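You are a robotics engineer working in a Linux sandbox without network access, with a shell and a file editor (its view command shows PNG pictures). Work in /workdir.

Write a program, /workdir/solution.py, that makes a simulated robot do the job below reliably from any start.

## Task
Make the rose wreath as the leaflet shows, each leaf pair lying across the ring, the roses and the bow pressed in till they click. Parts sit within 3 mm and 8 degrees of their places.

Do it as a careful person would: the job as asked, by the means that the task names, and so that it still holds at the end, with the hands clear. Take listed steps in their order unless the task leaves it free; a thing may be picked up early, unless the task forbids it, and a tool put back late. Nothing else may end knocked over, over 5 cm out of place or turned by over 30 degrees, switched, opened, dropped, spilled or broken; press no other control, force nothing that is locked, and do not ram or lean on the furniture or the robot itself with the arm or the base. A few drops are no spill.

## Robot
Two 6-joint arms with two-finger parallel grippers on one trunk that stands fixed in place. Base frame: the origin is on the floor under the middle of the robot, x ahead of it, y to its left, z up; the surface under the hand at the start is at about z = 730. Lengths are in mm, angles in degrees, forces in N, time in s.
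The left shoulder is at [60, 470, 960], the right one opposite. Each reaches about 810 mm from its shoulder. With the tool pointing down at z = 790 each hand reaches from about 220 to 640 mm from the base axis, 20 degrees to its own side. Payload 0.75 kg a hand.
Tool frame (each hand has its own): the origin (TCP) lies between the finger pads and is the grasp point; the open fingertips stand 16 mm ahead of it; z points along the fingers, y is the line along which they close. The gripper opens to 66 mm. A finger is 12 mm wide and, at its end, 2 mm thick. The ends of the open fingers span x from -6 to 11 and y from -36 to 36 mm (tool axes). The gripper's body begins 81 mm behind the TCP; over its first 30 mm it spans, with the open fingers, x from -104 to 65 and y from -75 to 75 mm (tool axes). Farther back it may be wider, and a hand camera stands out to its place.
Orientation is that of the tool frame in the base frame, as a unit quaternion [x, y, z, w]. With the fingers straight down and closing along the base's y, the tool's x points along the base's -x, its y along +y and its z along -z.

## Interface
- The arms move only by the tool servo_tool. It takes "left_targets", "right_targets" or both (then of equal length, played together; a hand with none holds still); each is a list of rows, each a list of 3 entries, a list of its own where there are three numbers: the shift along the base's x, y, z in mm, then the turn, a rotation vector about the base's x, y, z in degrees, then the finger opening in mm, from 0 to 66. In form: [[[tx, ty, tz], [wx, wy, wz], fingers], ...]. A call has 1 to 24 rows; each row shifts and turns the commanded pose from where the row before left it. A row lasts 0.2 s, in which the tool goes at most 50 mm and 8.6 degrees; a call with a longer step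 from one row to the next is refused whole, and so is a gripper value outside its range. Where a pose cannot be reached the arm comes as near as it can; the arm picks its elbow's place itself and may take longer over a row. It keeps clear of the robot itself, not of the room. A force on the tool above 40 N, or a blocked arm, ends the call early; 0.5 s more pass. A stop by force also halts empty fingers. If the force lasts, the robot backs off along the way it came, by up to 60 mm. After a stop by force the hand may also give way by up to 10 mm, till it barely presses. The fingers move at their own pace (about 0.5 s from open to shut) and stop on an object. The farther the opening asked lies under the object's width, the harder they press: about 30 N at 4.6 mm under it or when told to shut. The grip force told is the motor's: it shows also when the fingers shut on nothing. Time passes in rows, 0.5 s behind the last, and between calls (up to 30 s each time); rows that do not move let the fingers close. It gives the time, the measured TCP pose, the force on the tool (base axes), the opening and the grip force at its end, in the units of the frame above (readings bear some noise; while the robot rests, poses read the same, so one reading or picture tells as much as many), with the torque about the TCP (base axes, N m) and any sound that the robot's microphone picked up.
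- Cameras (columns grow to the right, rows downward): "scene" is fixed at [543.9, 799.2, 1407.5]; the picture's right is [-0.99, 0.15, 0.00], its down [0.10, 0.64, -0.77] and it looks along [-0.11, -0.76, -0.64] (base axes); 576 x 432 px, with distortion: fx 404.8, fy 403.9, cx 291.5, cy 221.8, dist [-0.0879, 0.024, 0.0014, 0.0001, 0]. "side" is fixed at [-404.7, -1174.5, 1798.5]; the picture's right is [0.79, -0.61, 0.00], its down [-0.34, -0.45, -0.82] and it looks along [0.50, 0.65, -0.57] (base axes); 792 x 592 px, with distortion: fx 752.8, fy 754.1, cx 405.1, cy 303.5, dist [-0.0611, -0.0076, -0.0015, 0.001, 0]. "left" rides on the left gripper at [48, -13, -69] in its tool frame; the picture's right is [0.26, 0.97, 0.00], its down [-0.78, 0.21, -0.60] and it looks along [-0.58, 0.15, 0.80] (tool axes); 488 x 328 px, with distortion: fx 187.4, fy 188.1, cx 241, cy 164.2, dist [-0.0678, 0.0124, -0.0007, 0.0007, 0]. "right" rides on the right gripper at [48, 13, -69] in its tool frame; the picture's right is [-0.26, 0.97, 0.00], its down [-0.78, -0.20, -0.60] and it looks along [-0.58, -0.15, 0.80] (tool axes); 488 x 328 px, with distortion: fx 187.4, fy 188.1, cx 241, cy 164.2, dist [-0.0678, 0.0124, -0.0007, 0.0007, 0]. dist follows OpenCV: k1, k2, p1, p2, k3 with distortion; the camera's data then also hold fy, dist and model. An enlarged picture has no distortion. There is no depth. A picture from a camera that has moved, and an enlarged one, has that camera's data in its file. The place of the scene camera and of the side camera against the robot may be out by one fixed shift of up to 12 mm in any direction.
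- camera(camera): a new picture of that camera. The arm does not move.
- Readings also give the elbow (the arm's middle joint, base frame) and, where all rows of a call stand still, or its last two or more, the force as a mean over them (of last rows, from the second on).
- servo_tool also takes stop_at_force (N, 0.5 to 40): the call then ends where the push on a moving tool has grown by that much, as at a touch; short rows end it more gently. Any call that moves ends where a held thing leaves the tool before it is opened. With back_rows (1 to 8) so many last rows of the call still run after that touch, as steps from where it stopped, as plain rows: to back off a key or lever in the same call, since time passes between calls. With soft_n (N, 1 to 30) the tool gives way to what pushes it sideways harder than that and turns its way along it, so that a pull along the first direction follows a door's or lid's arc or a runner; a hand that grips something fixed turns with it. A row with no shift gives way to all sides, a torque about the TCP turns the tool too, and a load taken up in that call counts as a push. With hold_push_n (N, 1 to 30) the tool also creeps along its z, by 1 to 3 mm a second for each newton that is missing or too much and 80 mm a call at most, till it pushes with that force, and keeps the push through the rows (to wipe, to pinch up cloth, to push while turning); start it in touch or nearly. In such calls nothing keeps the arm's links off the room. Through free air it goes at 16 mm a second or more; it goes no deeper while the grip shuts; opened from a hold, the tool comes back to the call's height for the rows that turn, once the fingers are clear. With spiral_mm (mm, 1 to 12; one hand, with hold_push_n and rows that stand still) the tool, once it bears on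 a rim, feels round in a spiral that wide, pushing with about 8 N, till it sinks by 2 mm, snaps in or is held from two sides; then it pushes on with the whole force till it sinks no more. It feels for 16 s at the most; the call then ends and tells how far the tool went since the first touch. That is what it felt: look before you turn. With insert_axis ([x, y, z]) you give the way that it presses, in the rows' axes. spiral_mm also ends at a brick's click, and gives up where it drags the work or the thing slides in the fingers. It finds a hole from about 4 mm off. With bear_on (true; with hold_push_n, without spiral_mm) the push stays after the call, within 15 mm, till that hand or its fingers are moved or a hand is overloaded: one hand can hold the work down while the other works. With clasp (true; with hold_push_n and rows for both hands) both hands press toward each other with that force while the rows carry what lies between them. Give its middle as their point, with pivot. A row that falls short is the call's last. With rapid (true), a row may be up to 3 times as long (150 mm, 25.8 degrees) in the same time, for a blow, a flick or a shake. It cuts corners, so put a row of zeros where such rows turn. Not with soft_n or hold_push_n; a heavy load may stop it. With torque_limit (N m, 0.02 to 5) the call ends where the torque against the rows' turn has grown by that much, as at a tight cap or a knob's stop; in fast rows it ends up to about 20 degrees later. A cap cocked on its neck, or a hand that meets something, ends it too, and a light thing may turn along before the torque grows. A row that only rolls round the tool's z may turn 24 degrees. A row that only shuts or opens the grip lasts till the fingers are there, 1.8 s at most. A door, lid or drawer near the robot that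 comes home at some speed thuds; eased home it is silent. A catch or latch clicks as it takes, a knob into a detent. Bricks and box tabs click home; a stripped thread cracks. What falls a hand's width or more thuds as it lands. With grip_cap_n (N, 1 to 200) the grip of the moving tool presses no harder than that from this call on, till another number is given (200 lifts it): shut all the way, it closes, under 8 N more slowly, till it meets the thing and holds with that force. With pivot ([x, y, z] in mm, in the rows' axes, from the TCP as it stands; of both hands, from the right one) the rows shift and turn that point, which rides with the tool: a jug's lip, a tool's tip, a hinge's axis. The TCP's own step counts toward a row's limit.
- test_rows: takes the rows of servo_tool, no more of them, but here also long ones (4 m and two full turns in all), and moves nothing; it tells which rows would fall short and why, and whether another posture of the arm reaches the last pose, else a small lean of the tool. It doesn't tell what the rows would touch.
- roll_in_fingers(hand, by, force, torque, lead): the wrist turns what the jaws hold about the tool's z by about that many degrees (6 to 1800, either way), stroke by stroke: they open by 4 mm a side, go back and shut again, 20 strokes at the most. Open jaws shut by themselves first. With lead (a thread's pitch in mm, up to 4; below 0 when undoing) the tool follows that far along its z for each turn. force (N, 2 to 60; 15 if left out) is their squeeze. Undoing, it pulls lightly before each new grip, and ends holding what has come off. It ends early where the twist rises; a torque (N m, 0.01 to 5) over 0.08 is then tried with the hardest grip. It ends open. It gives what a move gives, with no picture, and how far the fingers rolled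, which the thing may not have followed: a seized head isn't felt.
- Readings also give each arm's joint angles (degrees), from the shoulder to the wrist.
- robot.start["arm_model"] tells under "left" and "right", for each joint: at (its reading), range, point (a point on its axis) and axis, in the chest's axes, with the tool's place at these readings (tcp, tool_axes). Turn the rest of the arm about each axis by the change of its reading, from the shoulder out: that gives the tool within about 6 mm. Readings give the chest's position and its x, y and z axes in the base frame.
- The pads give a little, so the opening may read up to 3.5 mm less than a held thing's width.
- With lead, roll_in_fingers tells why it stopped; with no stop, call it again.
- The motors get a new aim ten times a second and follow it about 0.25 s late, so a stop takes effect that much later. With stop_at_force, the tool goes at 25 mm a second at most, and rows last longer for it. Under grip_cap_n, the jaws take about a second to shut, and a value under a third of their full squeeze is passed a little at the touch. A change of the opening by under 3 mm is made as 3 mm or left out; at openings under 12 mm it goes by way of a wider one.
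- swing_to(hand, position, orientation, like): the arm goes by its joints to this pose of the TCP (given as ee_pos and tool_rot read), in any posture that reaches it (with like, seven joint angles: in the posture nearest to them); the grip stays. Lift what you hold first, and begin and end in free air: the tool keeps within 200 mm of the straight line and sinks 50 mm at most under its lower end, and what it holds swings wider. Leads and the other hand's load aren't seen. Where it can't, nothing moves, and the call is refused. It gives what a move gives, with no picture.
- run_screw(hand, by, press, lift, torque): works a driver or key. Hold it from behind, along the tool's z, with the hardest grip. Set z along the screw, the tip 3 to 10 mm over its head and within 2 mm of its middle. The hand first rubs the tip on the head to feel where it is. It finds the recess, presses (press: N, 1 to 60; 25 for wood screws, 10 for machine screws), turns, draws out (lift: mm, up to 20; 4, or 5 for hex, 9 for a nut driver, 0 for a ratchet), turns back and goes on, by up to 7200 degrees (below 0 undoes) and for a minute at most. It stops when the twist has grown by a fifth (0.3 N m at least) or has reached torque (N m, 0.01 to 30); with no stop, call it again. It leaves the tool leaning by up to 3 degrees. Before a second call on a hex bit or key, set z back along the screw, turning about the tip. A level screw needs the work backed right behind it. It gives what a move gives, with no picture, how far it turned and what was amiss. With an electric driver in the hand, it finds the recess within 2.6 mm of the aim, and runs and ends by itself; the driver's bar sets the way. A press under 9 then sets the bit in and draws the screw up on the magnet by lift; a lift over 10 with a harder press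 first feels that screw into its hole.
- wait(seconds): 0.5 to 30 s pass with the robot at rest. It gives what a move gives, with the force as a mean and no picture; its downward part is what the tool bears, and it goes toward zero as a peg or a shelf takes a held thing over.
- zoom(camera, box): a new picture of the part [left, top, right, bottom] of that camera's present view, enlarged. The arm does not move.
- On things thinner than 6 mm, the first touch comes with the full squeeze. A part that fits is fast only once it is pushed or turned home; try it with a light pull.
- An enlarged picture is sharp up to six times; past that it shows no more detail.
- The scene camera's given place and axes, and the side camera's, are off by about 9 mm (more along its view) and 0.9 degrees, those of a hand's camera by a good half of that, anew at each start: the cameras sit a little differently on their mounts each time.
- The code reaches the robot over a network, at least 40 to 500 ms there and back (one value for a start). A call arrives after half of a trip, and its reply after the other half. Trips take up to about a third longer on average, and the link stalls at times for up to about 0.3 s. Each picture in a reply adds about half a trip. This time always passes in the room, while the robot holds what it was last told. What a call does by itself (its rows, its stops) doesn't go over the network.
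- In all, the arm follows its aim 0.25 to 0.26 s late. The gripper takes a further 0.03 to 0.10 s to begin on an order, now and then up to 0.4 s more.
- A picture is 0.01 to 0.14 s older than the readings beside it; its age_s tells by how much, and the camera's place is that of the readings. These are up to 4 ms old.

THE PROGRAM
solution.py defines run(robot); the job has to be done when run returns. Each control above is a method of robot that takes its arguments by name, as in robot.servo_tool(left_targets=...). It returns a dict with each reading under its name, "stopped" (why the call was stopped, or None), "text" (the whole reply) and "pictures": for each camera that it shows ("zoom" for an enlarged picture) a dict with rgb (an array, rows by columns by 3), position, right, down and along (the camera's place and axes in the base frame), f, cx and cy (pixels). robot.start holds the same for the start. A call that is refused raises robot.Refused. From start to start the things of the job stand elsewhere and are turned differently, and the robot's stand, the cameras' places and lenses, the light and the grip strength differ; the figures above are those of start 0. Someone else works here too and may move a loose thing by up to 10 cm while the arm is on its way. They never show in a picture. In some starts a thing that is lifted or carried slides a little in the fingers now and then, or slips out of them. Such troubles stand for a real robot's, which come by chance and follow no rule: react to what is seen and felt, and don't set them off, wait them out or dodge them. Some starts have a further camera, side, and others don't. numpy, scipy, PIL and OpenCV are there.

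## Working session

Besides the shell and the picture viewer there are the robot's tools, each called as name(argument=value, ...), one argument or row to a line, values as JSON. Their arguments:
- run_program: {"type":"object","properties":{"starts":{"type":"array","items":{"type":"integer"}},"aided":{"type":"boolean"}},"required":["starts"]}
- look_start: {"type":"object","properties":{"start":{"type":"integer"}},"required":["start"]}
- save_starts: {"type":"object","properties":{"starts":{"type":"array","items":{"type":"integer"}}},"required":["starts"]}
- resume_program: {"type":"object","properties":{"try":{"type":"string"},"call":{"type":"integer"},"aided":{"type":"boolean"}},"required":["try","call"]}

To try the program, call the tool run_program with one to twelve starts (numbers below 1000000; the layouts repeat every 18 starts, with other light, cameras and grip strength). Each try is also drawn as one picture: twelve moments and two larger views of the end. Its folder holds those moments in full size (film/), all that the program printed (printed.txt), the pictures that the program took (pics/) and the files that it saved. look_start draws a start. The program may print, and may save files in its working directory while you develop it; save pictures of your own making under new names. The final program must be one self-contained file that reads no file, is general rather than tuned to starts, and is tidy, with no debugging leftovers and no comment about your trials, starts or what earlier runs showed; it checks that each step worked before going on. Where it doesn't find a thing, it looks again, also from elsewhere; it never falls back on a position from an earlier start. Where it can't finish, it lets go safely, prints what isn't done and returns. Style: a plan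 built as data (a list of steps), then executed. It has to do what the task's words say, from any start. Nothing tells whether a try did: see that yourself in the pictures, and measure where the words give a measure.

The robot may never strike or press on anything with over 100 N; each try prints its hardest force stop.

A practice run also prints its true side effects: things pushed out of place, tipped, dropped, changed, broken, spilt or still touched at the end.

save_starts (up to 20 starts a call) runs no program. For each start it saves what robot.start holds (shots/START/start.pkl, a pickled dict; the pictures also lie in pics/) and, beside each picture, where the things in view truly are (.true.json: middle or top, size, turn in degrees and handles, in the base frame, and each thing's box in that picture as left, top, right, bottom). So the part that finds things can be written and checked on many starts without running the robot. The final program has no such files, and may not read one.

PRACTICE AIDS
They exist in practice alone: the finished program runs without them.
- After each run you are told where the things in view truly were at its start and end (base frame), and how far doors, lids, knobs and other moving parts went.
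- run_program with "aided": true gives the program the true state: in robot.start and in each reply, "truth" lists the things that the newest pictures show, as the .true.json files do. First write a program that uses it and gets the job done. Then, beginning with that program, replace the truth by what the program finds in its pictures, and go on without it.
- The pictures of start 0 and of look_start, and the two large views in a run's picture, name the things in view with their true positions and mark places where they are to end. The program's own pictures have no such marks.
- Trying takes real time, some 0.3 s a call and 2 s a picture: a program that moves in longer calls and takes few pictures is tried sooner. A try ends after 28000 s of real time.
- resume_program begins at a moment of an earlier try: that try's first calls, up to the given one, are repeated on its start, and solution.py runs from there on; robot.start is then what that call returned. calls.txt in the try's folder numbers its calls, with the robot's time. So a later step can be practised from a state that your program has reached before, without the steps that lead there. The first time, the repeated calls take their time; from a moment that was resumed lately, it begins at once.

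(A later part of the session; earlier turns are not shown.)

```bash
cd /workdir; cat src/45_bench.py src/50_setup.py src/60_finding.py
```

```text
# ---------------------------------------------------------------- room for the hands

# In the ring's frame: x from, x to, y from, y to, top.
FIXTURES = ((-167, 157, -402, 402, BOARD_TOP), (-136, 82, -240, -210, RING_TOP), (-136, 20, -355, -325, RING_TOP),
            (-121, 81, 260, 290, RING_TOP), (-121, 81, 340, 370, RING_TOP), (-121, -89, 184, 216, RING_TOP))
LEAFLET_FOOT, LEAFLET_HALF_WIDTH, LEAFLET_RISE = 165.0, 230.0, 1.73
PARTS_TOP = 779.0
PLATFORM_FRONT, PLATFORM_TOP = 195.0, 838.0


class Relief:
    """Heights over a level grid, to tell how far a hand stays above things."""

    def __init__(self, frame, half, step, floor):
        self.frame, self.half, self.step = frame, np.array(half), step
        self.x, self.y = np.meshgrid(*(np.arange(-h, h + step / 2, step) for h in half), indexing="ij")
        self.heights = np.full(self.x.shape, floor, np.float32)

    def cells(self, points):
        at = np.round((self.frame.local(points)[..., :2] + self.half) / self.step).astype(int)
        return tuple(np.moveaxis(np.clip(at, 0, np.array(self.heights.shape) - 1), -1, 0))

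    def add(self, points):
        np.maximum.at(self.heights, self.cells(points), points[:, 2])

    def widen(self, margin):
        size = 2 * round(margin / self.step) + 1
        self.heights = cv2.dilate(self.heights, cv2.getStructuringElement(cv2.MORPH_ELLIPSE, (size, size)))
        return self

    def gaps(self, points):
        return points[..., 2] - self.heights[self.cells(points)]

    def gap(self, points):
        return float(self.gaps(points).min())


def bench_relief(ring, things=()):
    """The table, the board with its holders, the ring, the leaflet, the robot's platform and other things."""
    relief = Relief(ring, (400, 700), 2.0, TABLE_TOP)
    x, y, heights = relief.x, relief.y, relief.heights
    for x0, x1, y0, y1, top in FIXTURES:
        heights[(x0 <= x) & (x <= x1) & (y0 <= y) & (y <= y1)] = top
    heights[np.abs(np.hypot(x, y) - HOLE_CIRCLE) <= RING_RADII[1] - HOLE_CIRCLE] = RING_TOP
    leaflet = (x > LEAFLET_FOOT) & (np.abs(y) < LEAFLET_HALF_WIDTH)
    heights[leaflet] = np.minimum(TABLE_TOP + LEAFLET_RISE * (x[leaflet] - LEAFLET_FOOT + 5), 1005)
    heights[ring.place(np.stack([x, y, 0 * x], -1))[..., 0] < PLATFORM_FRONT] = PLATFORM_TOP
    for points in things:
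        relief.add(points)
    return relief.widen(4)


@lru_cache(maxsize=None)
def hand_points(opening=WIDE_OPEN, closing=0):
    """Points of the fingers' sweep between two openings, the gripper's body, the camera and the wrist."""
    points = []
    for z in (16, 13, 10, 6, 1, -5, -12, -19, -38, -58):
        x0, x1, inner, outer = finger_section(z)
        across = np.linspace(closing / 2 + inner, opening / 2 + outer, 6)
        points.append(grid(np.linspace(x0, x1, 4), np.r_[-across, across], [z]))
    body = grid(np.linspace(-104, 65, 14), np.linspace(-75, 75, 13), [-81])
    rims = grid([-104, 65], np.linspace(-75, 75, 13), [-96, -111])
    camera = grid([30, 48, 64], np.linspace(-32, 32, 6), [-60])
    wrist = [55 * circle(12) + z * UP for z in (-150, -210)]
    return np.vstack([*points, body, rims, camera, *wrist])


def in_sight(relief, camera, point):
    """Whether nothing stands between the camera and the neighbourhood of the point."""
    length = np.linalg.norm(camera - point)
    return relief.gap(point + np.arange(70, length, 4)[:, None] * (camera - point) / length) > 4


def vantage(arm, relief, point, distance, swing, tilt):
    """A pose in reach and clear of things from which the camera sees the point, as near as may be to the one asked."""
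    options = sorted(((more_tilt, farther, share) for more_tilt in (0, -12, 10, -24, 20, 30, 40) for farther in (0, 40, 90, 160)
                      for share in (1, 0.5, 0)), key=lambda option: abs(option[0]) / 10 + option[1] / 30 + 3 * (1 - option[2]))
    for more_tilt, farther, share in options:
        pose = arm.viewpoint(point, distance + farther, arm.azimuth(point) + share * swing, tilt + more_tilt)
        if (arm.margin(pose) > 5 and pose.p[2] > PARTS_TOP + 40 and relief.gap(pose.place(hand_points())) > 20
                and in_sight(relief, (pose @ arm.mount).p, point)):
            return pose
    raise Setback(f"the {arm.side} hand has no place from which to look at {np.round(point)}")


RING_AREA = np.array([470.0, 0.0, RING_TOP])
CALIBRATION_VIEWS = ((230, 0, 15), (210, -55, 25), (215, 60, 5), (200, 25, 42), (260, -25, -8), (190, 85, 28),
                     (200, -85, 10), (300, 0, 35))
FINGER_BOX = (104, 30, 384, 218)


def park(arm):
    rest = Pose([260, 400 * arm.sign, 980], tool_axes(-20 * arm.sign, 0))
    if np.linalg.norm(arm.pose().p - rest.p) > 60:
        arm.travel(rest)


def glimpse_ring(arm, area):
    """A picture of the ring and its middle, or None."""
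    for ahead, aside in ((0, 0), (70, 0), (-70, 0), (0, 110), (0, -110)):
        point = area + [ahead, aside, 0]
        poses = (arm.viewpoint(point, 380, 0.5 * arm.azimuth(point), tilt) for tilt in (15, 22, 30, 38))
        pose = next((pose for pose in poses if arm.margin(pose) > 4), None)
        if pose is None:
            continue
        arm.travel(pose)
        view = arm.look()
        centre, contrast = match_band(view, FOAM, area, RING_RADII, 14, 240, 4)
        if contrast > 0.4:
            balance_colours(view, centre)
            return arm.look_at(centre, 340), centre
    return None


def locate_ring(arms):
    glimpses = []
    for arm in arms:
        glimpses.append(glimpse_ring(arm, RING_AREA))
        park(arm)
    if None in glimpses:
        raise Setback("the ring is not to be seen")
    yaw = loop_heading(glimpses)
    return Pose(np.mean([centre for _, centre in glimpses], axis=0), about_z(yaw if abs(yaw) > 10 else 0))


def calibrate(arm, ring):
    """Fits the camera's mount to the fingers, and the arm's errors to the ring's eyelets seen from many sides."""
    views, finger_views = [], []
    for distance, swing, tilt in CALIBRATION_VIEWS:
        for nearer in (0, 40, 80, 120):
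            azimuth = arm.azimuth(ring.p)
            pose = arm.viewpoint(ring.p - nearer * circle(1, azimuth)[0], distance, azimuth + swing, tilt)
            pose = pose.shifted(max(865 - pose.p[2], 0) * UP)
            if arm.margin(pose) > 4 and ring.local(pose.p)[0] < 60:
                arm.move(pose, floor=880)
                finger_views.append(arm.look(FINGER_BOX))
                views.append(arm.look_at(ring.p, 250))
                break
    park(arm)
    finger_views.append(arm.look(FINGER_BOX))
    if calibrate_mount(arm, finger_views) < 0.3:
        raise Setback(f"the {arm.side} camera does not make out its fingers")
    holes = ring.place(HOLE_CIRCLE * circle(HOLE_COUNT))
    for search in (None, 5):
        sightings = []
        for view in views:
            view.camera, view.finger_mask = arm.pose(view.joints) @ arm.mount, None
            eyelets = register_ring(view, ring) if search is None else sight_eyelets(view, holes, search)
            if len(eyelets) >= 3:
                sightings.append((view, eyelets))
        if len(sightings) < 3 or calibrate_joints(arm, sightings) > 1.5:
            raise Setback(f"the {arm.side} camera does not make out the ring's eyelets")


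def track_ring(arm, ring):
    """The ring's pose by a fresh look at its free eyelets, in case it has been moved."""
    glimpse = glimpse_ring(arm, ring.p)
    eyelets = register_ring(glimpse[0], Pose(glimpse[1], ring.R)) if glimpse else []
    if len(eyelets) < 3:
        return ring
    model = np.array([(hole - glimpse[1])[:2] @ [1, 1j] for hole, _ in eyelets])
    seen = np.array([glimpse[0].on_level(pixel, RING_TOP)[:2] @ [1, 1j] for _, pixel in eyelets])
    spin = np.exp(1j * np.angle(np.vdot(model - model.mean(), seen - seen.mean())))
    middle = seen.mean() - spin * model.mean()
    if np.abs(middle + spin * model - seen).max() > 3 or np.abs(model + ring.p[:2] @ [1, 1j] - seen).mean() < 6:
        return ring
    return Pose([middle.real, middle.imag, RING_TOP], about_z(np.angle(spin, deg=True)) @ ring.R)


# ---------------------------------------------------------------- finding the loose parts

SIGHT_LEVEL, MOSAIC_STEP = 757.0, 2.0
VIEW_PAIRS = (((30, 25), (-30, 5)), ((-55, 20), (45, 0)), ((75, 15), (0, -12)), ((-80, 10), (10, 35)))
USUAL_AREA = {LEAF: 1200, PINK_ROSE: 1600, RED_ROSE: 1600, BOW: 2400}


@dataclass(eq=False)
class Sighting:
    """A patch of a part's colour on the table: its points, at the height of the part's top."""

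    kind: Kind
    footprint: np.ndarray

    @property
    def point(self):
        return np.r_[self.footprint.mean(0)[:2], SIGHT_LEVEL]

    def aim(self, number):
        """Where to look for the part: at the middle first, then toward one edge or another."""
        edge = self.footprint[np.argmax(self.footprint @ circle(1, 137 * number)[0])]
        return self.point + 0.5 * (number > 0) * (edge - self.point) * [1, 1, 0]

    @property
    def share(self):
        return len(self.footprint) * MOSAIC_STEP ** 2 / USUAL_AREA[self.kind]


def colour_mosaics(views, world, off_ring):
    """For each kind, how much these points look like it, each in the view that sees it most steeply."""
    mosaics, steepest = np.zeros((len(KINDS),) + off_ring.shape, np.float32), np.full(off_ring.shape, 0.45)
    for view in views:
        values = np.array([view.sample(view.score(kind.colours[0]), world)[0] for kind in KINDS])
        buds, seen = view.sample(view.score(BUD), world)
        values[KINDS.index(LEAF)] = np.maximum(values[KINDS.index(LEAF)], off_ring * buds)
        steepness = seen * (view.camera.p[2] - SIGHT_LEVEL) / np.linalg.norm(world - view.camera.p, axis=-1)
        mosaics, steepest = np.where(steepness > steepest, values, mosaics), np.maximum(steepest, steepness)
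    return mosaics


def spot_parts(views, ring, seated):
    """The patches that may be loose parts."""
    x, y = np.meshgrid(np.arange(-240, 260, MOSAIC_STEP), np.arange(-570, 570, MOSAIC_STEP), indexing="ij")
    world = ring.place(np.stack([x, y, 0 * x + SIGHT_LEVEL - ring.p[2]], -1))
    searched = ((x < LEAFLET_FOOT) | (np.abs(y) > LEAFLET_HALF_WIDTH + 15)) & (world[..., 0] > PLATFORM_FRONT + 20)
    mosaics = colour_mosaics(views, world, np.abs(np.hypot(x, y) - HOLE_CIRCLE) > 34)
    prevailing = np.argmax([cv2.GaussianBlur(mosaic, (0, 0), 4) * (0.7 if kind is PINK_ROSE else 1)
                            for kind, mosaic in zip(KINDS, mosaics)], axis=0)
    loop = ring.place(grid(np.arange(122, 146, 3), np.arange(-12, 13, 3), [0]))
    sightings = []
    for index, kind in enumerate(KINDS):
        alike = ROSES if kind in ROSES else (kind,)
        free = np.ones(x.shape, np.uint8)
        for points in [pose.place(kind.mesh.vertices) for other, pose in seated if other in alike] + [loop] * (kind in ROSES):
            free[tuple(np.round((ring.local(points)[:, :2] - [x[0, 0], y[0, 0]]) / MOSAIC_STEP).astype(int).T)] = 0
        mask = cv2.erode(free, np.ones((13, 13))) * ((mosaics[index] > 0.5) & (prevailing == index) & searched)
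        mask = cv2.morphologyEx(mask, cv2.MORPH_OPEN, np.ones((2, 2)))
        count, numbers = cv2.connectedComponents(cv2.dilate(mask, cv2.getStructuringElement(cv2.MORPH_ELLIPSE, (11, 11))))
        rise = PARTS_TOP - 6 * (kind is LEAF) - SIGHT_LEVEL
        sightings += [Sighting(kind, world[(numbers == number) & (mask > 0)] + rise * UP) for number in range(1, count)]
    return [sighting for sighting in sightings if 0.12 < sighting.share < 5]


def postures(kind):
    """The rests in which a part may be found, each with its rotations."""
    for tilt, bearing in kind.rests:
        for yaw in range(0, kind.symmetry if tilt % 180 == 0 else 360, 20):
            yield (tilt, bearing), about_z(yaw) @ leaning(tilt, bearing)


def silhouettes(view, kind, pose):
    """For each of the part's colours, the pixels that it covers."""
    numbers, _ = draw(view, view.camera.local(pose.place(kind.mesh.vertices)), kind.mesh.faces)
    return np.array([np.r_[False, kind.mesh.labels == label][numbers] for label in kind.colours], np.float32)


def covered(view, mesh, pose):
    numbers, _ = draw(view, view.camera.local(pose.place(mesh.vertices)), mesh.faces)
    return cv2.dilate((numbers > 0).astype(np.uint8), np.ones((9, 9))) > 0


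def evidence(view, kind, ring, seated):
    """For each of the kind's colours and each pixel: from 1 (that colour) to -1 (another one).

    It is 0 behind the fingers, and where the ring or a seated part accounts for the colour.
    """
    known = np.any([view.hidden] + [covered(view, other.mesh, pose) for other, pose in seated], axis=0)
    signs = [np.minimum(2 * view.score(label) - 1, ~(known | (label == BUD) & covered(view, RING_MESH, ring)))
             for label in kind.colours]
    return np.array(signs, np.float32) * ~view.hidden


def has_own_colour(kind, pose, views):
    """Whether the part's colour prevails over those of the other kinds inside its outline."""
    amounts = np.zeros(len(KINDS))
    for view in views:
        inside = silhouettes(view, kind, pose).any(0) & ~view.hidden
        amounts += [np.max([view.score(label) for label in other.colours], axis=0)[inside].sum() for other in KINDS]
    return KINDS[np.argmax(amounts)] is kind


def rough_poses(kind, point, views, signs):
    """The poses near the point in which the part best covers its colours: the few best, and the best of each rest."""
    def coarse(image, border):
        return np.pad(cv2.resize(image, None, fx=0.25, fy=0.25, interpolation=cv2.INTER_AREA), border)

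    search, rim = 34, 3
    middles = point * [1, 1, 0] + grid(np.arange(-42, 43, 2), np.arange(-42, 43, 2), np.arange(738, 790, 3))
    shifts = [np.round((view.project(middles) - view.project(point)) / 4).astype(int).clip(-search, search) for view in views]
    images = [[coarse(image, search + rim) for image in sign] for sign in signs]
    guesses = []
    for rest, R in postures(kind):
        total = 0
        for view, layers, (across, down) in zip(views, images, (shift.T + search for shift in shifts)):
            for image, shape in zip(layers, silhouettes(view, kind, Pose(point - R @ kind.middle, R))):
                shape = coarse(shape, rim)
                template = 1.5 * shape - 0.5 * cv2.dilate(shape, np.ones((5, 5)))
                total = total + cv2.matchTemplate(image, template, cv2.TM_CCORR)[down, across]
        guesses.append((total.max(), rest, Pose(middles[np.argmax(total)] - R @ kind.middle, R)))
    guesses.sort(key=lambda guess: -guess[0])
    return [pose for rank, (_, rest, pose) in enumerate(guesses)
            if rank < 6 or all(rest != other for _, other, _ in guesses[:rank])]


def recognise(kind, point, views, ring, seated):
    """The pose of the loose part that the views show near the point, and the share of its outline found."""
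    signs = [evidence(view, kind, ring, seated) for view in views]
    fits = []
    for guess in rough_poses(kind, point, views, signs):
        pose, found = refine_pose(kind, guess, views, 5, 6, 12, (14, 10, 6, 4, 3))
        if all(np.linalg.norm(pose.place(kind.middle) - at.place(other.middle)) > 10 for other, at in seated):
            fits.append((pose, found, sum((silhouettes(view, kind, pose) * sign).sum() for view, sign in zip(views, signs))))
    if not fits:
        return None, 0.0
    fullest = max(max(cover for _, _, cover in fits), 1)
    return max(fits, key=lambda fit: fit[1] + 0.5 * fit[2] / fullest)[:2]


def survey_views(arm, ring, aside):
    """Pictures of the arm's side of the table; aside moves the viewpoints for a second look."""
    views, relief = [], bench_relief(ring)
    for ahead in (110, -20, -150):
        point = ring.place([ahead, (320 + aside) * arm.sign, 0])
        point[0] = max(point[0] + aside / 4, PLATFORM_FRONT + 65)
        try:
            arm.travel(vantage(arm, relief, point, 320, -arm.azimuth(point), 0))
            views.append(arm.look())
        except Setback as trouble:
            print(f"  a view is left out: {trouble}")
    return views


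def two_views(arm, relief, point, number):
    """Pictures of the point from two sides; each number gives other ones."""
    views = []
    arm.grip = WIDE_OPEN
    for swing, tilt in VIEW_PAIRS[number % len(VIEW_PAIRS)]:
        arm.travel(vantage(arm, relief, point, 165, swing, tilt))
        views.append(arm.look_at(point, 130))
    return views
```

```bash
cd /workdir; cat src/70_planning.py src/80_handling.py
```

```text
# ---------------------------------------------------------------- choosing grasps, places and lookouts

PINCH_POINT, FINGERTIP = np.array([2.0, 0.0, 11.0]), np.array([2.5, 0.0, 16.0])
STEM_LENGTH, RELEASE_PLAY = 13.0, 9.0


@dataclass(eq=False)
class Grasp:
    """The tool's pose in a part's frame: as it comes in, and once the fingers have closed."""

    cost: float
    pinch: Pinch
    open: Pose
    closed: Pose


@dataclass(eq=False)
class Place:
    """Where a part is to go: its pose there, and the hole's number if it is one."""

    pose: Pose
    hole: int = None
    cost: float = 0.0
    topples: bool = False


@dataclass(eq=False)
class Route:
    """Which arm takes a part how, and where to."""

    cost: float
    arm: Arm
    grasp: Grasp
    place: Place = None


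def cheapest_first(options):
    return sorted((option for option in options if option.cost < np.inf), key=lambda option: option.cost)


def fingers_meet(points, narrowest, widest, margin):
    """Whether the fingers, between two openings, come within the margin of any of these points of the tool's frame."""
    x, y, z = points.T
    x0, x1, inner, outer = finger_section(z)
    return np.any((z < 16 + margin) & (x0 - margin < x) & (x < x1 + margin)
                  & (narrowest / 2 + inner - margin < np.abs(y)) & (np.abs(y) < widest / 2 + outer + margin))


def pinch_grasps(kind, pinch):
    """The ways to pinch a part so without the fingers meeting the rest of it."""
    frail = kind.mesh.surface[np.linalg.norm(kind.mesh.surface[:, :2], axis=1) > pinch.width / 2 + 1]
    fits = sorted((abs(height - pinch.heights[0]) / 4 + (1.5 - margin) / 2, height, margin)
                  for height in pinch.heights for margin in (1.5, 1.0, 0.4))
    for spin, pitch in grid(pinch.spins, pinch.pitches):
        R = tool_axes(spin, pitch)
        for cost, height, margin in fits:
            closed = Pose(height * UP - R @ PINCH_POINT, R)
            if not fingers_meet(closed.local(frail), pinch.narrowest, pinch.opening, margin):
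                cost += pinch.cost + 0.5 * (kind is LEAF) * np.sin(np.radians(spin)) ** 2
                for roll in pinch.rolls:
                    rolled = closed.nudged(np.r_[0, 0, 0, roll * circle(1, spin)[0]], PINCH_POINT)
                    yield Grasp(cost + (roll / 12) ** 2, pinch, rolled, closed)
                break


@lru_cache(maxsize=None)
def grasps(kind):
    return [grasp for pinch in kind.pinches for grasp in pinch_grasps(kind, pinch)]


def strain(arm, relief, tool, pinch, opening):
    """How hard it is for the arm to work at this pose: 0 is easy, infinity impossible."""
    lean = np.degrees(np.arccos(np.clip(-tool.axis[2], -1, 1)))
    margin = arm.margin(tool) if lean < 65 else 0
    if margin > 0:
        margin = min(margin, arm.margin(tool.backed(45)) + 2, arm.margin(tool.shifted(60 * UP)) + 2)
    if margin <= 0:
        return np.inf
    gap = relief.gap(tool.place(hand_points(opening, max(pinch.least, 0))))
    if gap < (-2 if tool.p[2] > RING_TOP + 15 else 1):
        return np.inf
    return ((max(16 - margin, 0) / 10) ** 2 + max(3 - margin, 0) + (max(8 - gap, 0) / 6) ** 2 + max(2 - gap, 0) / 2
            + (lean / 35) ** 2)


def picking_strain(arm, relief, pose, grasp):
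    return strain(arm, relief, pose @ grasp.open, grasp.pinch, grasp.pinch.opening)


def best_place(arm, relief, pinch, tool, places, limit=np.inf):
    """The cost and the place to which the arm can best bring a part; tool is the hand's pose in the part's frame."""
    best = limit, None
    for place in cheapest_first(places):
        if place.cost >= best[0]:
            break
        cost = place.cost + strain(arm, relief, (place.pose @ tool).shifted(2 * UP), pinch, pinch.width + RELEASE_PLAY)
        if cost < best[0]:
            best = cost, place
    return best


def in_range(arms, point):
    return [arm for arm in arms if np.linalg.norm(point - arm.shoulder) < 820]


def ways_to_pick(arms, relief, kind, pose):
    """Routes, as yet without a place, for each way to take the part at this pose."""
    return cheapest_first(Route(grasp.cost + picking_strain(arm, relief, pose, grasp), arm, grasp)
                          for arm in in_range(arms, pose.p) for grasp in grasps(kind))


def snatch(kind, R, handle, depth):
    """The grasp that closes on all there is of a part across this point, which lies depth mm ahead of the TCP.

    It is the dearer the more the part bulges beside the fingers; None if the part is too wide there.
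    """
    x, y, z = Pose(handle - R @ [2, 0, depth], R).local(kind.mesh.surface).T
    x0, x1, _, _ = finger_section(z)
    gripped, beside = (y[(z < 16 + more) & (x0 - more < x) & (x < x1 + more)] for more in (1, 6))
    if len(gripped) == 0 or np.ptp(gripped) > 50:
        return None
    width = round(np.ptp(gripped))
    tool = Pose(handle - R @ [2, -(gripped.min() + gripped.max()) / 2, depth], R)
    cost = min(np.ptp(beside) - width, 12) / 3 + ((depth - 11) / 4) ** 2 + np.linalg.norm(handle - kind.middle) / 10
    return Grasp(cost, Pinch(width, width + 12, 0.5 * width - 7, 10), tool, tool)


def ways_to_snatch(arms, relief, kind, pose):
    """Routes, as yet without a place, that take hold of the part anyhow, only to get it out of where it lies."""
    routes = []
    for arm in in_range(arms, pose.p):
        for lean, roll, depth in grid((0, 15, 30, 45), range(0, 360, 15), (11, 14, 17)):
            R = pose.R.T @ tool_axes(arm.azimuth(pose.p), lean) @ about_z(roll)
            routes += [Route(grasp.cost + picking_strain(arm, relief, pose, grasp), arm, grasp)
                       for grasp in (snatch(kind, R, np.array(handle), depth) for handle in kind.handles) if grasp]
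    return cheapest_first(routes)


def best_route(picks, relief, places, limit):
    """The easiest way to take a part to one of the places, if there is one under the cost limit."""
    best, least = None, min((place.cost for place in places), default=np.inf)
    for pick in picks:
        if pick.cost + least >= limit:
            break
        more, place = best_place(pick.arm, relief, pick.grasp.pinch, pick.grasp.closed, places, limit - pick.cost)
        if place is not None:
            best, limit = Route(pick.cost + more, pick.arm, pick.grasp, place), pick.cost + more
    return best


def hole_mouth(ring, hole):
    return ring.place(HOLE_CIRCLE * circle(HOLE_COUNT)[hole])


def seats(ring, kind, hole):
    foot = hole_mouth(ring, hole) - STEM_LENGTH * UP
    return [Place(Pose(foot, ring.R @ about_z(hole * 360 / HOLE_COUNT + spin)), hole) for spin in kind.turns]


def free_spot(arms, relief, ring, room):
    """Among the spots of the board with about so much room round them, the one that both arms reach best."""
    spots = ring.place(grid(np.arange(-150, 136, 15), np.arange(-200, 201, 10), [BOARD_TOP - RING_TOP]))
    free = cv2.distanceTransform((relief.heights <= BOARD_TOP).astype(np.uint8), cv2.DIST_L2, 3) * relief.step
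    far = np.max([np.linalg.norm((spots - arm.shoulder)[:, :2], axis=1) for arm in arms], axis=0)
    cramped = np.maximum(room - free[relief.cells(spots)], 0)
    near_base, near_edge = np.maximum(PLATFORM_FRONT + 130 - spots[:, 0], 0), ring.local(spots)[:, 0] < -140
    return spots[np.argmin(far + 3 * cramped + cramped ** 2 + 1.5 * near_base + 25 * near_edge)]


def resting(kind, spot, R):
    """The pose of a part that is turned so and touches the board with its middle over the spot."""
    return Pose(spot - (R @ kind.middle) * [1, 1, 0] - (kind.mesh.vertices @ R[2]).min() * UP, R)


def stopovers(arms, relief, kind, spot, goals, toll):
    """Ways to rest a part on the spot; each costs the toll and what it then takes to bring the part to a goal."""
    endings = cheapest_first(Route(grasp.cost + best_place(arm, relief, grasp.pinch, grasp.closed, goals)[0], arm, grasp)
                             for arm in arms for grasp in grasps(kind))

    def onward(pose):
        best = 14.0
        for ending in endings:
            if ending.cost >= best:
                break
            best = min(best, ending.cost + picking_strain(ending.arm, relief, pose, ending.grasp))
        return best

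    places = []
    for tilt, bearing, risk in kind.stops:
        poses = [resting(kind, spot, about_z(yaw) @ leaning(tilt, bearing)) for yaw in range(0, 360, 20)]
        costs = np.array([onward(pose) for pose in poses])
        costs = toll + risk + 0.6 * costs + 0.2 * (np.roll(costs, 1) + np.roll(costs, -1))
        places += [Place(pose @ Pose(R=about_z(spin)), cost=cost) for pose, cost in zip(poses, costs)
                   for spin in range(0, 360 if tilt else 1, kind.symmetry)]
    return places


def toppling_places(kind, spot, tool):
    """Ways to let a part topple onto the spot, best from little height and right way up.

    tool is the hand's pose in the part's frame.
    """
    places = []
    for lean in (0, 15, -15, 30, -30, 40, -40, 48, -48, 55, -55):
        lying = resting(kind, spot, tool_axes(0, lean) @ tool.R.T).shifted(-spot)
        cost = kind.toppling_cost(lying.R[2])
        places += [Place(Pose(spot + drop * UP, about_z(yaw)) @ lying, cost=cost + drop / 8, topples=True)
                   for yaw, drop in grid(range(0, 360, 30), (2, 10, 25))]
    return places


def toppling_route(picks, relief, kind, spot, limit):
    """The easiest way to take a part and let it topple onto the spot, if there is one under the cost limit."""
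    best = None
    for pick in picks:
        if pick.cost >= limit:
            break
        route = best_route([pick], relief, toppling_places(kind, spot, pick.grasp.closed), limit)
        if route:
            best, limit = route, route.cost
    return best


def way_out(ring, relief, overhangs, part, hand):
    """The level shift that takes a held part out from under those that are seated, lest it lift the ring.

    overhangs, part and hand are their points.
    """
    roof = Relief(ring, (200, 200), 2.0, 0)
    for points in overhangs:
        roof.add(points)
    roof.widen(2)

    def cost(shift):
        caught, rubbing = roof.gaps(part + shift) < -2, relief.gaps(np.vstack([part, hand]) + shift) < -3
        return 400 * caught.mean() + 10 * caught.any() + 200 * rubbing.mean() + np.linalg.norm(shift) / 4

    if roof.gap(part) >= -2:
        return np.zeros(3)
    return min((distance * way for distance in range(0, 33, 4) for way in circle(16)), key=cost)


def pressing_pose(arm, relief, point):
    """An upright and easy pose in which the fingertips bear on the point, and the point of the tool that does."""
    options = []
    for lean in range(0, 55, 3):
        R = tool_axes(arm.azimuth(point), lean)
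        edge = FINGERTIP + [min(lean / 2.3, 4.8), 0, 0]
        tool = Pose(point - R @ edge, R)
        margin = min(arm.margin(tool), arm.margin(tool.backed(30)) + 2)
        if margin > 1 and relief.gap(tool.place(hand_points(8.0))) > -3:
            options.append((lean / 30 + (max(13 - margin, 0) / 8) ** 2, lean, tool, edge))
    if not options:
        raise Setback(f"the {arm.side} hand cannot press at {np.round(point)}")
    return min(options)[2:]


def lookout(observer, relief, tool, part, point, things):
    """A pose from which the observer sees the point under a part that the other hand, at this tool pose, holds.

    part and things are points that may be in the way.
    """
    hand = tool.place(hand_points())
    others, blockers = cKDTree(hand), np.vstack([hand, part, *things]) - point
    best = (np.inf, None)
    for swing, elevation, distance in grid(np.arange(-75, 76, 15), (30, 24, 36, 42), (330, 380, 440, 520)):
        azimuth = observer.azimuth(point) + swing
        pose = observer.viewpoint(point, distance, azimuth, 60 - elevation, gaze=30)
        sight = (pose @ observer.mount).p - point
        sight /= np.linalg.norm(sight)
        cost = distance / 200 + abs(elevation - 30) / 20 + (swing / 80) ** 2 + 0.6 * abs(sight @ tool.R[:, 0])
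        if cost >= best[0] or observer.margin(pose) < 5:
            continue
        own = pose.place(hand_points())
        along = blockers @ sight
        clear = np.linalg.norm(blockers - along[:, None] * sight, axis=1)[along > 8].min()
        cost += max(9 - clear, 0) / 2
        if (cost < best[0] and relief.gap(own) > 22 and in_sight(relief, (pose @ observer.mount).p, point)
                and others.query(own[::3])[0].min() > 55):
            best = (cost, pose)
    if best[1] is None:
        raise Setback(f"the {observer.side} hand has no place from which to watch")
    return best[1]


# ---------------------------------------------------------------- taking, setting and pressing a part

PECK_LEADS = (0, 0, 0, 1.2, -1.2, 0, 0, 2, -2, 0, 1, -1, 0, 2.8, -2.8, 0, 1.5, -1.5)
PRESS_FORCES, PRESS_LEADS = (5, 10, 14, 17, 20, 23, 27), (0, 2, -1.5, 3.5, 0, 1, -3, 2.5)


def settle(arm, tool, tolerance, pace=8.0, tries=5):
    """Moves till the fingertips are within the tolerance of where this tool pose has them."""
    for _ in range(tries):
        if arm.move(tool, pace):
            raise Setback(f"the {arm.side} hand was stopped on its way")
        miss = np.linalg.norm(arm.pose().place(FINGERTIP) - tool.place(FINGERTIP))
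        if miss < tolerance:
            return
    if miss > tolerance + 2.5:
        raise Setback(f"the {arm.side} hand stays {miss:.0f} mm off its aim")


class Hold:
    """A part in the fingers: its pose in the tool's frame, and how much more the foam is squashed than they tell.

    offset leads from where the holding arm reckons the part to where the other arm's camera sees it.
    """

    def __init__(self, arm, kind, pinch, held):
        self.arm, self.kind, self.pinch, self.held = arm, kind, pinch, held
        self.squash, self.offset, self.depth_doubt = 0.0, np.zeros(3), 2.5

    @property
    def pose(self):
        return (self.arm.pose() @ self.held).shifted(self.offset)

    @property
    def filled(self):
        return self.arm.opening > self.pinch.least

    def tool_for(self, pose):
        return pose.shifted(-self.offset) @ self.held.inverse()

    def shape(self, held, squash):
        points, middle = held.place(self.kind.mesh.vertices), held.place(self.kind.middle)
        points[:, 1] = middle[1] + (points[:, 1] - middle[1]) * (min((self.arm.opening + 1.5) / self.pinch.width, 1) - squash)
        return points

    def fit(self, own, side, guess, slack):
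        tool, middle = self.arm.pose(), self.kind.middle

        def offset(x):
            return self.offset if side is None else self.offset + side.camera.R @ x[7:]

        def place(x, view):
            points = self.shape(guess.nudged(x, middle), self.squash + x[6] / 20)
            return self.arm.mount.local(points) if view is own else view.camera.local(tool.place(points) + offset(x))

        spread = np.r_[slack * np.array([2, 1, 2, 3, 6, 3]), 2, [] if side is None else [2.5, 2.5, self.depth_doubt]]
        x, found = fit_outline([own] if side is None else [own, side], self.kind.mesh, self.kind.colours + (STEM,),
                               place, spread, (24, 16, 10, 6, 4, 3))
        return found, guess.nudged(x, middle), self.squash + x[6] / 20, offset(x)

    def sight(self, side=None, guesses=()):
        """Measures the part afresh in the hand's own camera, and in a view from the side if there is one."""
        own = self.arm.look_at((self.arm.pose() @ self.held).place(self.kind.middle), 100)
        if side is not None:
            side.hide_fingers(self.arm.pose().shifted(self.offset), self.arm.opening)
        fits = [self.fit(own, side, guess, 1.0) for guess in (self.held, *guesses)]
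        if max(fit[0] for fit in fits) < 0.6:
            slips = ([0, 0, 6, 0, 0, 0], [6, 0, 0, 0, 0, 0], [-6, 0, 0, 0, 0, 0], [0, 0, 0, 0, 22, 0], [0, 0, 0, 0, -22, 0])
            fits += [self.fit(own, side, self.held.nudged(np.array(slip), self.kind.middle), 2.0) for slip in slips]
        found, held, squash, offset = max(fits, key=lambda fit: fit[0])
        if found < 0.35 or not self.filled:
            raise Setback(f"the {self.kind.name} is not in the fingers as it should be")
        self.held, self.squash, self.offset = held, squash, offset
        if side is not None:
            self.depth_doubt = 0.2

    def bring(self, goal, height, pace=4.0, touching=False):
        """Moves the stem's tip to this height over the goal; the hand only turns if the part is clearly askew."""
        goal, here = goal.shifted(height * UP), self.pose
        if touching or np.linalg.norm(turn_of(goal.R @ here.R.T)) < 2:
            goal = Pose(goal.p, here.R)
        stopped = self.arm.move(self.tool_for(goal), pace, touching=touching)
        if stopped:
            raise Setback(f"the {self.kind.name} could not be brought to its place: {stopped}")

    def twist(self, degrees, sink=0.0):
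        """Turns the part round the upright through its stem's tip, and lowers it."""
        here = self.pose
        self.arm.move(self.tool_for(Pose(here.p - sink * UP, about_z(degrees) @ here.R)), 2.5, touching=True)

    def release(self):
        """Opens the fingers by degrees, so that the part can settle between them, and draws the hand back."""
        openings = self.pinch.width + np.array([1.5, 1.5, 1.5, 5, 5, RELEASE_PLAY])
        self.arm.relax()
        self.arm.grip = float(openings[-1])
        self.arm.run_rows([[[0, 0, 0], [0, 0, 0], float(opening)] for opening in openings])
        self.arm.move(self.arm.pose().backed(32), pace=6)


def grip(route, kind, pose):
    """Closes the fingers on the part at this pose, after a last look at it."""
    arm, pinch, tool = route.arm, route.grasp.pinch, route.grasp.open
    arm.grip = pinch.opening
    arm.travel((pose @ tool).backed(55))
    settle(arm, (pose @ tool).backed(24), 3.0)
    pose, found = refine_pose(kind, pose, [arm.look_at(pose.place(kind.middle), 115)], 3, 1.5, 3)
    if found < 0.45:
        raise Setback(f"the {kind.name} is no longer where it was seen")
    settle(arm, (pose @ tool).backed(7), 2.0, pace=5)
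    settle(arm, pose @ tool, 1.5, pace=4)
    arm.set_grip(0, rows=8, grip_cap_n=pinch.force)
    hold = Hold(arm, kind, pinch, arm.pose().inverse() @ pose)
    if not hold.filled:
        hold.release()
        raise Setback(f"the {kind.name} got away from the closing fingers")
    return hold


def feed_stem(hold, observer, goal):
    """Feeds the stem into the hole in light pecks, each aimed by the observer's camera.

    goal is the part's pose with its tip in the hole's mouth; gives it as the observer has seen it.
    The camera tells distance least well, so a peck that lands on the ring corrects it, and later pecks vary it.
    """
    hold.bring(goal, 11, pace=8)
    trend = np.zeros(3)
    for peck, lead in enumerate(PECK_LEADS):
        side = observer.look_at(goal.p + 12 * UP, 85)
        eyelet = find_eyelet(side, goal.p, 5 if peck else 12)
        if eyelet is not None:
            goal = Pose(side.on_level(eyelet, RING_TOP), goal.R)
        elif peck == 0:
            raise Setback("the hole is not where it was")
        aim = goal.shifted(lead * circle(1, heading(goal.p - side.camera.p))[0])
        hold.sight(side)
        if np.linalg.norm((hold.pose.p - aim.p)[:2]) > 2 or np.linalg.norm(turn_of(aim.R @ hold.pose.R.T)) > 3:
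            hold.bring(aim, 6)
        sunk = -np.inf
        for depth in (4.5, 7.5, 10.5, 13):
            hold.bring(aim.shifted(-trend), -depth, pace=2.5, touching=True)
            side = observer.look_at(goal.p + 12 * UP, 85)
            hold.sight(side)
            before, sunk = sunk, RING_TOP - hold.pose.p[2]
            if sunk > 3.8:
                return goal
            aside = np.linalg.norm((hold.pose.p - aim.p)[:2])
            if sunk < before + 0.4 or sunk < 0.4 and (aside > 1.3 or hold.arm.force[2] > 3.5):
                break
        trend = np.clip(trend + 0.4 * (hold.pose.p - aim.p) * [1, 1, 0], -1.5, 1.5)
        correction = side.on_level(side.project(hold.pose.p), RING_TOP + 0.3) - hold.pose.p
        hold.offset = hold.offset + 0.6 * correction / max(np.linalg.norm(correction) / 2, 1)
        hold.bring(goal, 7)
    raise Setback(f"the stem of the {hold.kind.name} does not find the hole")


def plumb(hold, observer, pose):
    """Holds the part upright just over the pose, by the observer's camera."""
    hold.bring(pose, 10, pace=8)
    for height in (5, 4):
        hold.sight(observer.look_at(pose.p + 16 * UP, 90))
        hold.bring(pose, height)


def press(arm, relief, kind, pose, lead):
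    """Presses straight down on a part's top with the fingertips, harder and harder till it clicks. Tells if it did.

    lead moves the fingertips so many mm away from the arm's base.
    """
    tool, edge = pressing_pose(arm, relief, pose.place(kind.crown))
    arm.grip = kind.pinches[0].opening
    if angle_between(arm.pose().axis, tool.axis) > 25 or np.linalg.norm(arm.pose().p - tool.p) > 60:
        arm.travel(tool.backed(30))
    settle(arm, tool.backed(22), 3.0)
    pose, found = refine_pose(kind, pose, [arm.look_at(pose.place(kind.middle), 115)], (3, 3, 1.5), 1.5, 4)
    if found < 0.4:
        raise Setback(f"the {kind.name} is no longer where it was set")
    top, heard = pose.place(kind.crown) + lead * circle(1, arm.azimuth(pose.p))[0], arm.link.clicks
    tool, against = tool.shifted(top - tool.place(edge)), np.zeros(3)
    arm.grip = 8.0
    settle(arm, tool.shifted(7 * UP), 1.5, pace=4)
    arm.move(tool, pace=3, touching=True)
    for force in PRESS_FORCES if kind.clicks else (3,):
        drift = arm.pose().place(edge) - top
        against = np.clip(against - drift * [0.8, 0.8, 0], -8, 8)
        if drift[2] < -8 or arm.bear(tool.shifted(against + drift * UP), edge, -force * UP) or arm.link.clicks > heard:
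            break
    arm.bear(tool, edge, 0 * UP)
    arm.move(tool.shifted(6 * UP), pace=4, touching=True)
    arm.grip = kind.pinches[0].opening
    arm.move(tool.shifted(12 * UP).backed(18), pace=8)
    return arm.link.clicks > heard
```

```bash
cd /workdir; cat src/90_job.py
```

```text
# ---------------------------------------------------------------- the job

EASY_ROUTE, HARDEST_ROUTE, STOPOVER_COST, TOPPLING_COST = 4.5, 44.0, 3.0, 16.0
TURN_TOLERANCE, HEIGHT_TOLERANCE = 4.0, 2.2
ATTEMPTS = 12


class Workshop:
    """What is known of the table, and the steps of the job."""

    def __init__(self, robot):
        self.link = Link(robot)
        self.arms = [Arm(self.link, "right"), Arm(self.link, "left")]
        self.ring, self.hold = None, None
        self.sightings, self.misses, self.surveys = [], [], 0
        self.seated, self.clicked, self.presses = {}, set(), Counter()

    def other(self, arm):
        return self.arms[1 - self.arms.index(arm)]

    def nearer(self, point):
        return min(self.arms, key=lambda arm: np.linalg.norm(arm.shoulder - point))

    def arm_for(self, point):
        """The arm that is nearer to the point, with the other one out of its way."""
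        arm = self.nearer(point)
        park(self.other(arm))
        return arm

    def seated_parts(self, but=None):
        return [(kind, self.ring @ pose) for hole, (kind, pose) in self.seated.items() if hole != but]

    def things(self, loose=True):
        return ([sighting.footprint for sighting in self.sightings if loose]
                + [pose.place(kind.mesh.vertices) for kind, pose in self.seated_parts()])

    def relief(self, loose=True):
        return bench_relief(self.ring, self.things(loose))

    def unclicked(self):
        return [hole for hole, (kind, _) in self.seated.items() if kind.clicks and hole not in self.clicked]

    # -------- getting ready

    def clear_hands(self):
        for arm in self.arms[::-1]:
            park(arm)

    def find_ring(self):
        self.ring = locate_ring(self.arms)

    def calibrate_arm(self, index):
        calibrate(self.arms[index], self.ring)

    # -------- finding a part

    def survey(self):
        views, aside = [], (0, -120, 60, -240)[self.surveys % 4]
        self.surveys += 1
        self.clear_hands()
        for arm in self.arms:
            arm.grip = WIDE_OPEN
            views += survey_views(arm, self.ring, aside)
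            park(arm)
        self.sightings = spot_parts(views, self.ring, self.seated_parts())

    def forget(self, kind, pose):
        """Takes a part that has been measured out of the sightings."""
        shape = cKDTree(pose.place(kind.mesh.surface)[:, :2])
        for sighting in self.sightings:
            margin = 13 if sighting.kind is kind else 5
            sighting.footprint = sighting.footprint[shape.query(sighting.footprint[:, :2])[0] > margin]
        self.sightings = [sighting for sighting in self.sightings if sighting.share > 0.12]

    def missed(self, point):
        return sum(np.linalg.norm((miss - point)[:2]) < 25 for miss in self.misses)

    def measure(self, kind, point, seated, number=0):
        """The pose of a part near the point, other than these seated ones; None if none is made out."""
        views = two_views(self.arm_for(point), self.relief(), point, number)
        pose, found = recognise(kind, point, views, self.ring, seated)
        return pose if found > 0.5 and has_own_colour(kind, pose, views) else None

    def measure_loose(self, kind, point, aim):
        number = self.missed(point)
        self.misses.append(point)
        pose = self.measure(kind, aim, self.seated_parts(), number)
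        if pose is None:
            raise Setback(f"there is no {kind.name} where one was expected")
        self.misses.pop()
        self.forget(kind, pose)
        return pose

    def find_part(self, kind):
        """The pose of a loose part of this kind."""
        def doubt(sighting):
            odd = max(abs(np.log(sighting.share)) - (1.7 if kind is LEAF else 0.9), 0)
            return 2 * self.missed(sighting.point) + 2 * odd + np.linalg.norm(sighting.point - self.ring.p) / 300

        if not any(sighting.kind is kind and doubt(sighting) < 2.5 for sighting in self.sightings):
            self.survey()
        sighting = min((sighting for sighting in self.sightings if sighting.kind is kind), key=doubt, default=None)
        if sighting is None:
            raise Setback(f"no loose {kind.name} is to be seen")
        return self.measure_loose(kind, sighting.point, sighting.aim(self.missed(sighting.point)))

    # -------- moving a part

    def toppling_spot(self, kind):
        return free_spot(self.arms, self.relief(), self.ring, kind.room + 12)

    def choose_route(self, kind, pose, holes, stops):
        """Straight to the farthest hole that is easy to reach; else the easiest way, with one more stop or without."""
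        relief, shoulder, middle = self.relief(), self.nearer(pose.p).shoulder, pose.place(kind.middle)
        holes = sorted(holes, key=lambda hole: -np.linalg.norm(hole_mouth(self.ring, hole) - shoulder))
        goals = [seats(self.ring, kind, hole) for hole in holes]
        surroundings = self.relief(loose=self.missed(middle) < 2)
        picks = ways_to_pick(self.arms, surroundings, kind, pose)
        for places in goals:
            route = best_route(picks, relief, places, EASY_ROUTE)
            if route:
                return route
        spot = free_spot(self.arms, relief, self.ring, kind.room)
        places = sum(goals, []) + stopovers(self.arms, relief, kind, spot, goals[0], STOPOVER_COST + 2 * stops)
        route = best_route(picks, relief, places, HARDEST_ROUTE)
        limit = (route.cost if route else HARDEST_ROUTE) - TOPPLING_COST
        if limit > 0:
            picks = cheapest_first(picks + ways_to_snatch(self.arms, surroundings, kind, pose))
            route = toppling_route(picks, relief, kind, self.toppling_spot(kind), limit) or route
        if route is None:
            self.misses.append(middle)
            raise Setback(f"neither hand can take the {kind.name} as it lies")
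        return route

    def pick(self, route, kind, pose):
        arm = route.arm
        park(self.other(arm))
        self.hold = grip(route, kind, pose)
        shift = way_out(self.ring, bench_relief(self.ring), self.things(loose=False), self.hold.pose.place(kind.mesh.vertices),
                        arm.pose().place(hand_points(kind.pinches[0].width)))
        if shift.any():
            arm.move(arm.pose().shifted(shift + UP), pace=3, touching=True)
        arm.move(arm.pose().shifted(22 * UP), pace=5)
        arm.move(arm.pose().shifted(35 * UP), pace=12)
        if not route.place.topples:
            self.hold.sight(guesses=[route.grasp.closed.inverse()])

    def carry(self, pose):
        """Brings the held part over the pose, clear of all that stands there."""
        hold = self.hold
        lowest = pose.place(hold.kind.mesh.vertices)[:, 2].min()
        hold.arm.travel(hold.tool_for(pose.shifted((PARTS_TOP + 8 - lowest) * UP)), pace=25)
        hold.sight()

    def post_observer(self, pose):
        """Puts the other hand where its camera sees the stem's tip of the held part at this pose."""
        observer, vertices = self.other(self.hold.arm), self.hold.kind.mesh.vertices
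        part = pose.place(vertices[vertices[:, 2] > STEM_LENGTH])
        observer.grip = WIDE_OPEN
        observer.travel(lookout(observer, self.relief(), self.hold.tool_for(pose), part, pose.p + 2 * UP, self.things()))
        return observer

    def let_go(self):
        hold, self.hold = self.hold, None
        hold.release()

    def topple(self, tool):
        """Brings the hand to this pose and lets the held part fall over."""
        arm = self.hold.arm
        arm.travel(tool.shifted(50 * UP), pace=25)
        arm.move(tool, pace=5, touching=True)
        self.let_go()

    def put_down(self, pose):
        self.carry(pose)
        if pose.tilt < 1:
            plumb(self.hold, self.post_observer(pose), pose)
        else:
            self.hold.bring(pose, 8, pace=6)
        self.hold.bring(pose, -1.5, pace=2, touching=True)
        self.let_go()

    def set_part(self, kind, holes, count):
        """Seats loose parts of this kind till so many of the holes are filled."""
        while sum(hole in self.seated for hole in holes) < count:
            free = [hole for hole in holes if hole not in self.seated]
            pose = self.find_part(kind)
            for stops in range(6):
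                hole = next((hole for hole in free if self.stands_in(pose, hole)), None)
                if hole is not None:
                    self.take_over(kind, hole, pose)
                    break
                route = self.choose_route(kind, pose, free, stops)
                self.pick(route, kind, pose)
                if route.place.hole is not None:
                    self.seat(route.place.hole)
                    break
                if route.place.topples:
                    self.topple(route.place.pose @ route.grasp.closed)
                else:
                    self.put_down(route.place.pose)
                spot = np.r_[route.place.pose.place(kind.middle)[:2], SIGHT_LEVEL - 5]
                pose = self.measure_loose(kind, spot, spot)
            else:
                raise Setback(f"the {kind.name} does not come to lie so that it can be set")

    def seat(self, hole):
        hold, arm, kind = self.hold, self.hold.arm, self.hold.kind
        _, place = best_place(arm, self.relief(), hold.pinch, hold.held.inverse(), seats(self.ring, kind, hole))
        if place is None:
            raise Setback(f"the {kind.name} sits too far askew in the fingers")
        heard, mouth = self.link.clicks, place.pose.shifted(STEM_LENGTH * UP)
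        self.carry(mouth)
        mouth = feed_stem(hold, self.post_observer(mouth), mouth)
        askew = wrap(heading(mouth.R[:, 0]) - heading(hold.pose.R[:, 0]))
        hold.twist(askew if kind not in ROSES and abs(askew) > 1.5 else 0, max(hold.pose.p[2] - (RING_TOP - 9.5), 0))
        pose = Pose(mouth.p - hold.offset - STEM_LENGTH * UP, about_z(heading(hold.pose.R[:, 0])))
        self.let_go()
        self.presses[hole] = 0
        self.clicked = self.clicked | {hole} if self.link.clicks > heard else self.clicked - {hole}
        self.finish(arm, kind, hole, pose)

    # -------- a part that is in its hole

    def stands_in(self, pose, hole):
        off = pose.p - hole_mouth(self.ring, hole)
        return pose.tilt < 15 and np.linalg.norm(off[:2]) < 11 and off[2] < -4

    def turn_error(self, kind, pose):
        """Degrees by which a part in its hole has to be turned."""
        errors = [wrap(heading(pose.p - self.ring.p) + spin - heading(pose.R[:, 0])) for spin in kind.turns]
        return 0.0 if kind in ROSES else min(errors, key=abs)

    def turn_true(self, kind, hole, pose):
        """Grips a part in its hole and turns it as it is to sit. Gives the arm and the part's new pose."""
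        relief, turned = self.relief(), Place(Pose(pose.p, about_z(self.turn_error(kind, pose)) @ pose.R), hole)
        route = best_route(ways_to_pick(self.arms, relief, kind, pose), relief, [turned], HARDEST_ROUTE)
        if route is None:
            raise Setback(f"neither hand gets at the {kind.name} in hole {hole}")
        park(self.other(route.arm))
        hold = grip(route, kind, pose)
        try:
            hold.sight()
            hold.twist(self.turn_error(kind, hold.pose))
            return route.arm, hold.pose
        finally:
            hold.release()

    def take_over(self, kind, hole, pose):
        """Goes to a part that stands in its hole, and finishes it."""
        self.seated.pop(hole, None)
        arm = self.arm_for(pose.p)
        arm.grip = WIDE_OPEN
        arm.travel(pressing_pose(arm, self.relief(), pose.place(kind.crown))[0].backed(30))
        self.finish(arm, kind, hole, pose)

    def finish(self, arm, kind, hole, pose):
        """With the hand just above it: turns the part true, presses it home, and checks how it sits."""
        allowed = min(self.presses[hole] + 3, len(PRESS_LEADS))
        for _ in range(9):
            pose, found = refine_pose(kind, pose, [arm.look_at(pose.place(kind.middle), 115)], (3, 3, 2), 2, 6)
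            if found < 0.4 or not self.stands_in(pose, hole):
                raise Setback(f"the {kind.name} is not in hole {hole}")
            home = hole in self.clicked if kind.clicks else pose.p[2] < RING_TOP - STEM_LENGTH + HEIGHT_TOLERANCE
            if abs(self.turn_error(kind, pose)) > TURN_TOLERANCE:
                arm, pose = self.turn_true(kind, hole, pose)
            elif not home and self.presses[hole] < allowed:
                arm = self.arm_for(pose.p)
                self.presses[hole] += 1
                if press(arm, self.relief(), kind, pose, PRESS_LEADS[self.presses[hole] - 1]):
                    self.clicked.add(hole)
            else:
                seat = seats(self.ring, kind, hole)[0].pose
                self.seated[hole] = kind, self.ring.inverse() @ Pose(seat.p, about_z(heading(pose.R[:, 0])))
                return
        raise Setback(f"the {kind.name} in hole {hole} does not come to sit true")

    def look_over(self):
        """The pose of each seated part as it is now; None where it is not made out in its hole."""
        poses = {}
        for arm in self.arms:
            park(self.other(arm))
            arm.grip = WIDE_OPEN
            arm.travel(vantage(arm, self.relief(), self.ring.place([0, 45 * arm.sign, 0]), 300, 0, 0))
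            for hole, (kind, pose) in zip(self.seated, self.seated_parts()):
                if self.ring.local(pose.p)[1] * arm.sign > -arm.sign:
                    view = arm.look_at(pose.place(kind.middle), 115)
                    fits = [refine_pose(kind, pose @ Pose(R=about_z(spin)), [view], (3, 3, 1), 2, 8) for spin in (0, 18, -18)]
                    pose, found = max(fits, key=lambda fit: fit[1])
                    poses[hole] = pose if found > 0.35 and self.stands_in(pose, hole) else None
        return poses

    def check_wreath(self, groups):
        """Looks at all that is set so far, and mends what is turned, lost or not yet clicked in."""
        for _ in range(4):
            sound = True
            for hole, pose in self.look_over().items():
                kind, expected = self.seated[hole]
                if pose is None:
                    pose = self.measure(kind, (self.ring @ expected).place(kind.middle), self.seated_parts(but=hole))
                if pose is None or not self.stands_in(pose, hole):
                    del self.seated[hole]
                    sound = False
                elif (abs(self.turn_error(kind, pose)) > TURN_TOLERANCE + 1
                      or hole in self.unclicked() and self.presses[hole] < len(PRESS_LEADS)):
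                    self.take_over(kind, hole, pose)
                    sound = False
            for kind, holes in groups:
                sound &= all(hole in self.seated for hole in holes)
                self.set_part(kind, holes, len(holes))
            if sound:
                return
        raise Setback("the wreath does not stay as it is set")

    # -------- after a setback

    def free_hands(self):
        """Lays down what a hand still holds, and takes both hands clear."""
        hold = self.hold
        if hold is not None:
            park(self.other(hold.arm))
            relief, tool = self.relief(), hold.held.inverse()
            places = toppling_places(hold.kind, self.toppling_spot(hold.kind), tool)
            _, place = best_place(hold.arm, relief, hold.pinch, tool, places)
            if place is not None and hold.arm.opening > min(hold.pinch.least, 1.5):
                self.topple(place.pose @ tool)
            else:
                self.let_go()
        self.clear_hands()

    def recover(self):
        self.free_hands()
        if self.surveys:
            self.ring = track_ring(self.nearer(self.ring.p), self.ring)
            self.survey()


# The leaflet's steps after the first, with the holes counted from the ring's hanging loop.
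LEAFLET = ((LEAF, (0, 2, 4, 6, 8, 10, 12)), (PINK_ROSE, (1, 5, 9, 13)), (RED_ROSE, (3, 11)), (BOW, (7,)))


def build_plan():
    """The job as a list of steps: a name, a method of the workshop and its arguments."""
    plan = [("clear the view", Workshop.clear_hands, ()),
            ("find the ring", Workshop.find_ring, ()),
            ("calibrate the right arm", Workshop.calibrate_arm, (0,)),
            ("calibrate the left arm", Workshop.calibrate_arm, (1,))]
    for stage, (kind, holes) in enumerate(LEAFLET, 1):
        plan += [(f"set {kind.name} {count} of {len(holes)}", Workshop.set_part, (kind, holes, count))
                 for count in range(1, len(holes) + 1)]
        if kind in (LEAF, BOW):
            plan.append((f"check the wreath after the {kind.name}", Workshop.check_wreath, (LEAFLET[:stage],)))
    return plan + [("take the hands clear", Workshop.clear_hands, ())]


def attempt(robot, action, *arguments):
    """Runs the action; tells whether it went through."""
    try:
        action(*arguments)
    except (Setback, robot.Refused) as trouble:
        print(f"  setback: {trouble}")
        return False
    return True


def run(robot):
    shop, plan = Workshop(robot), build_plan()
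    for number, (name, action, arguments) in enumerate(plan):
        print(name)
        for _ in range(ATTEMPTS):
            if attempt(robot, action, shop, *arguments):
                break
            attempt(robot, shop.recover)
        else:
            attempt(robot, shop.free_hands)
            print("not done: " + "; ".join(step[0] for step in plan[number:]))
            return
    if shop.unclicked():
        print(f"not done: no click was heard from the parts in holes {shop.unclicked()}")
    else:
        print("the wreath is made")
```

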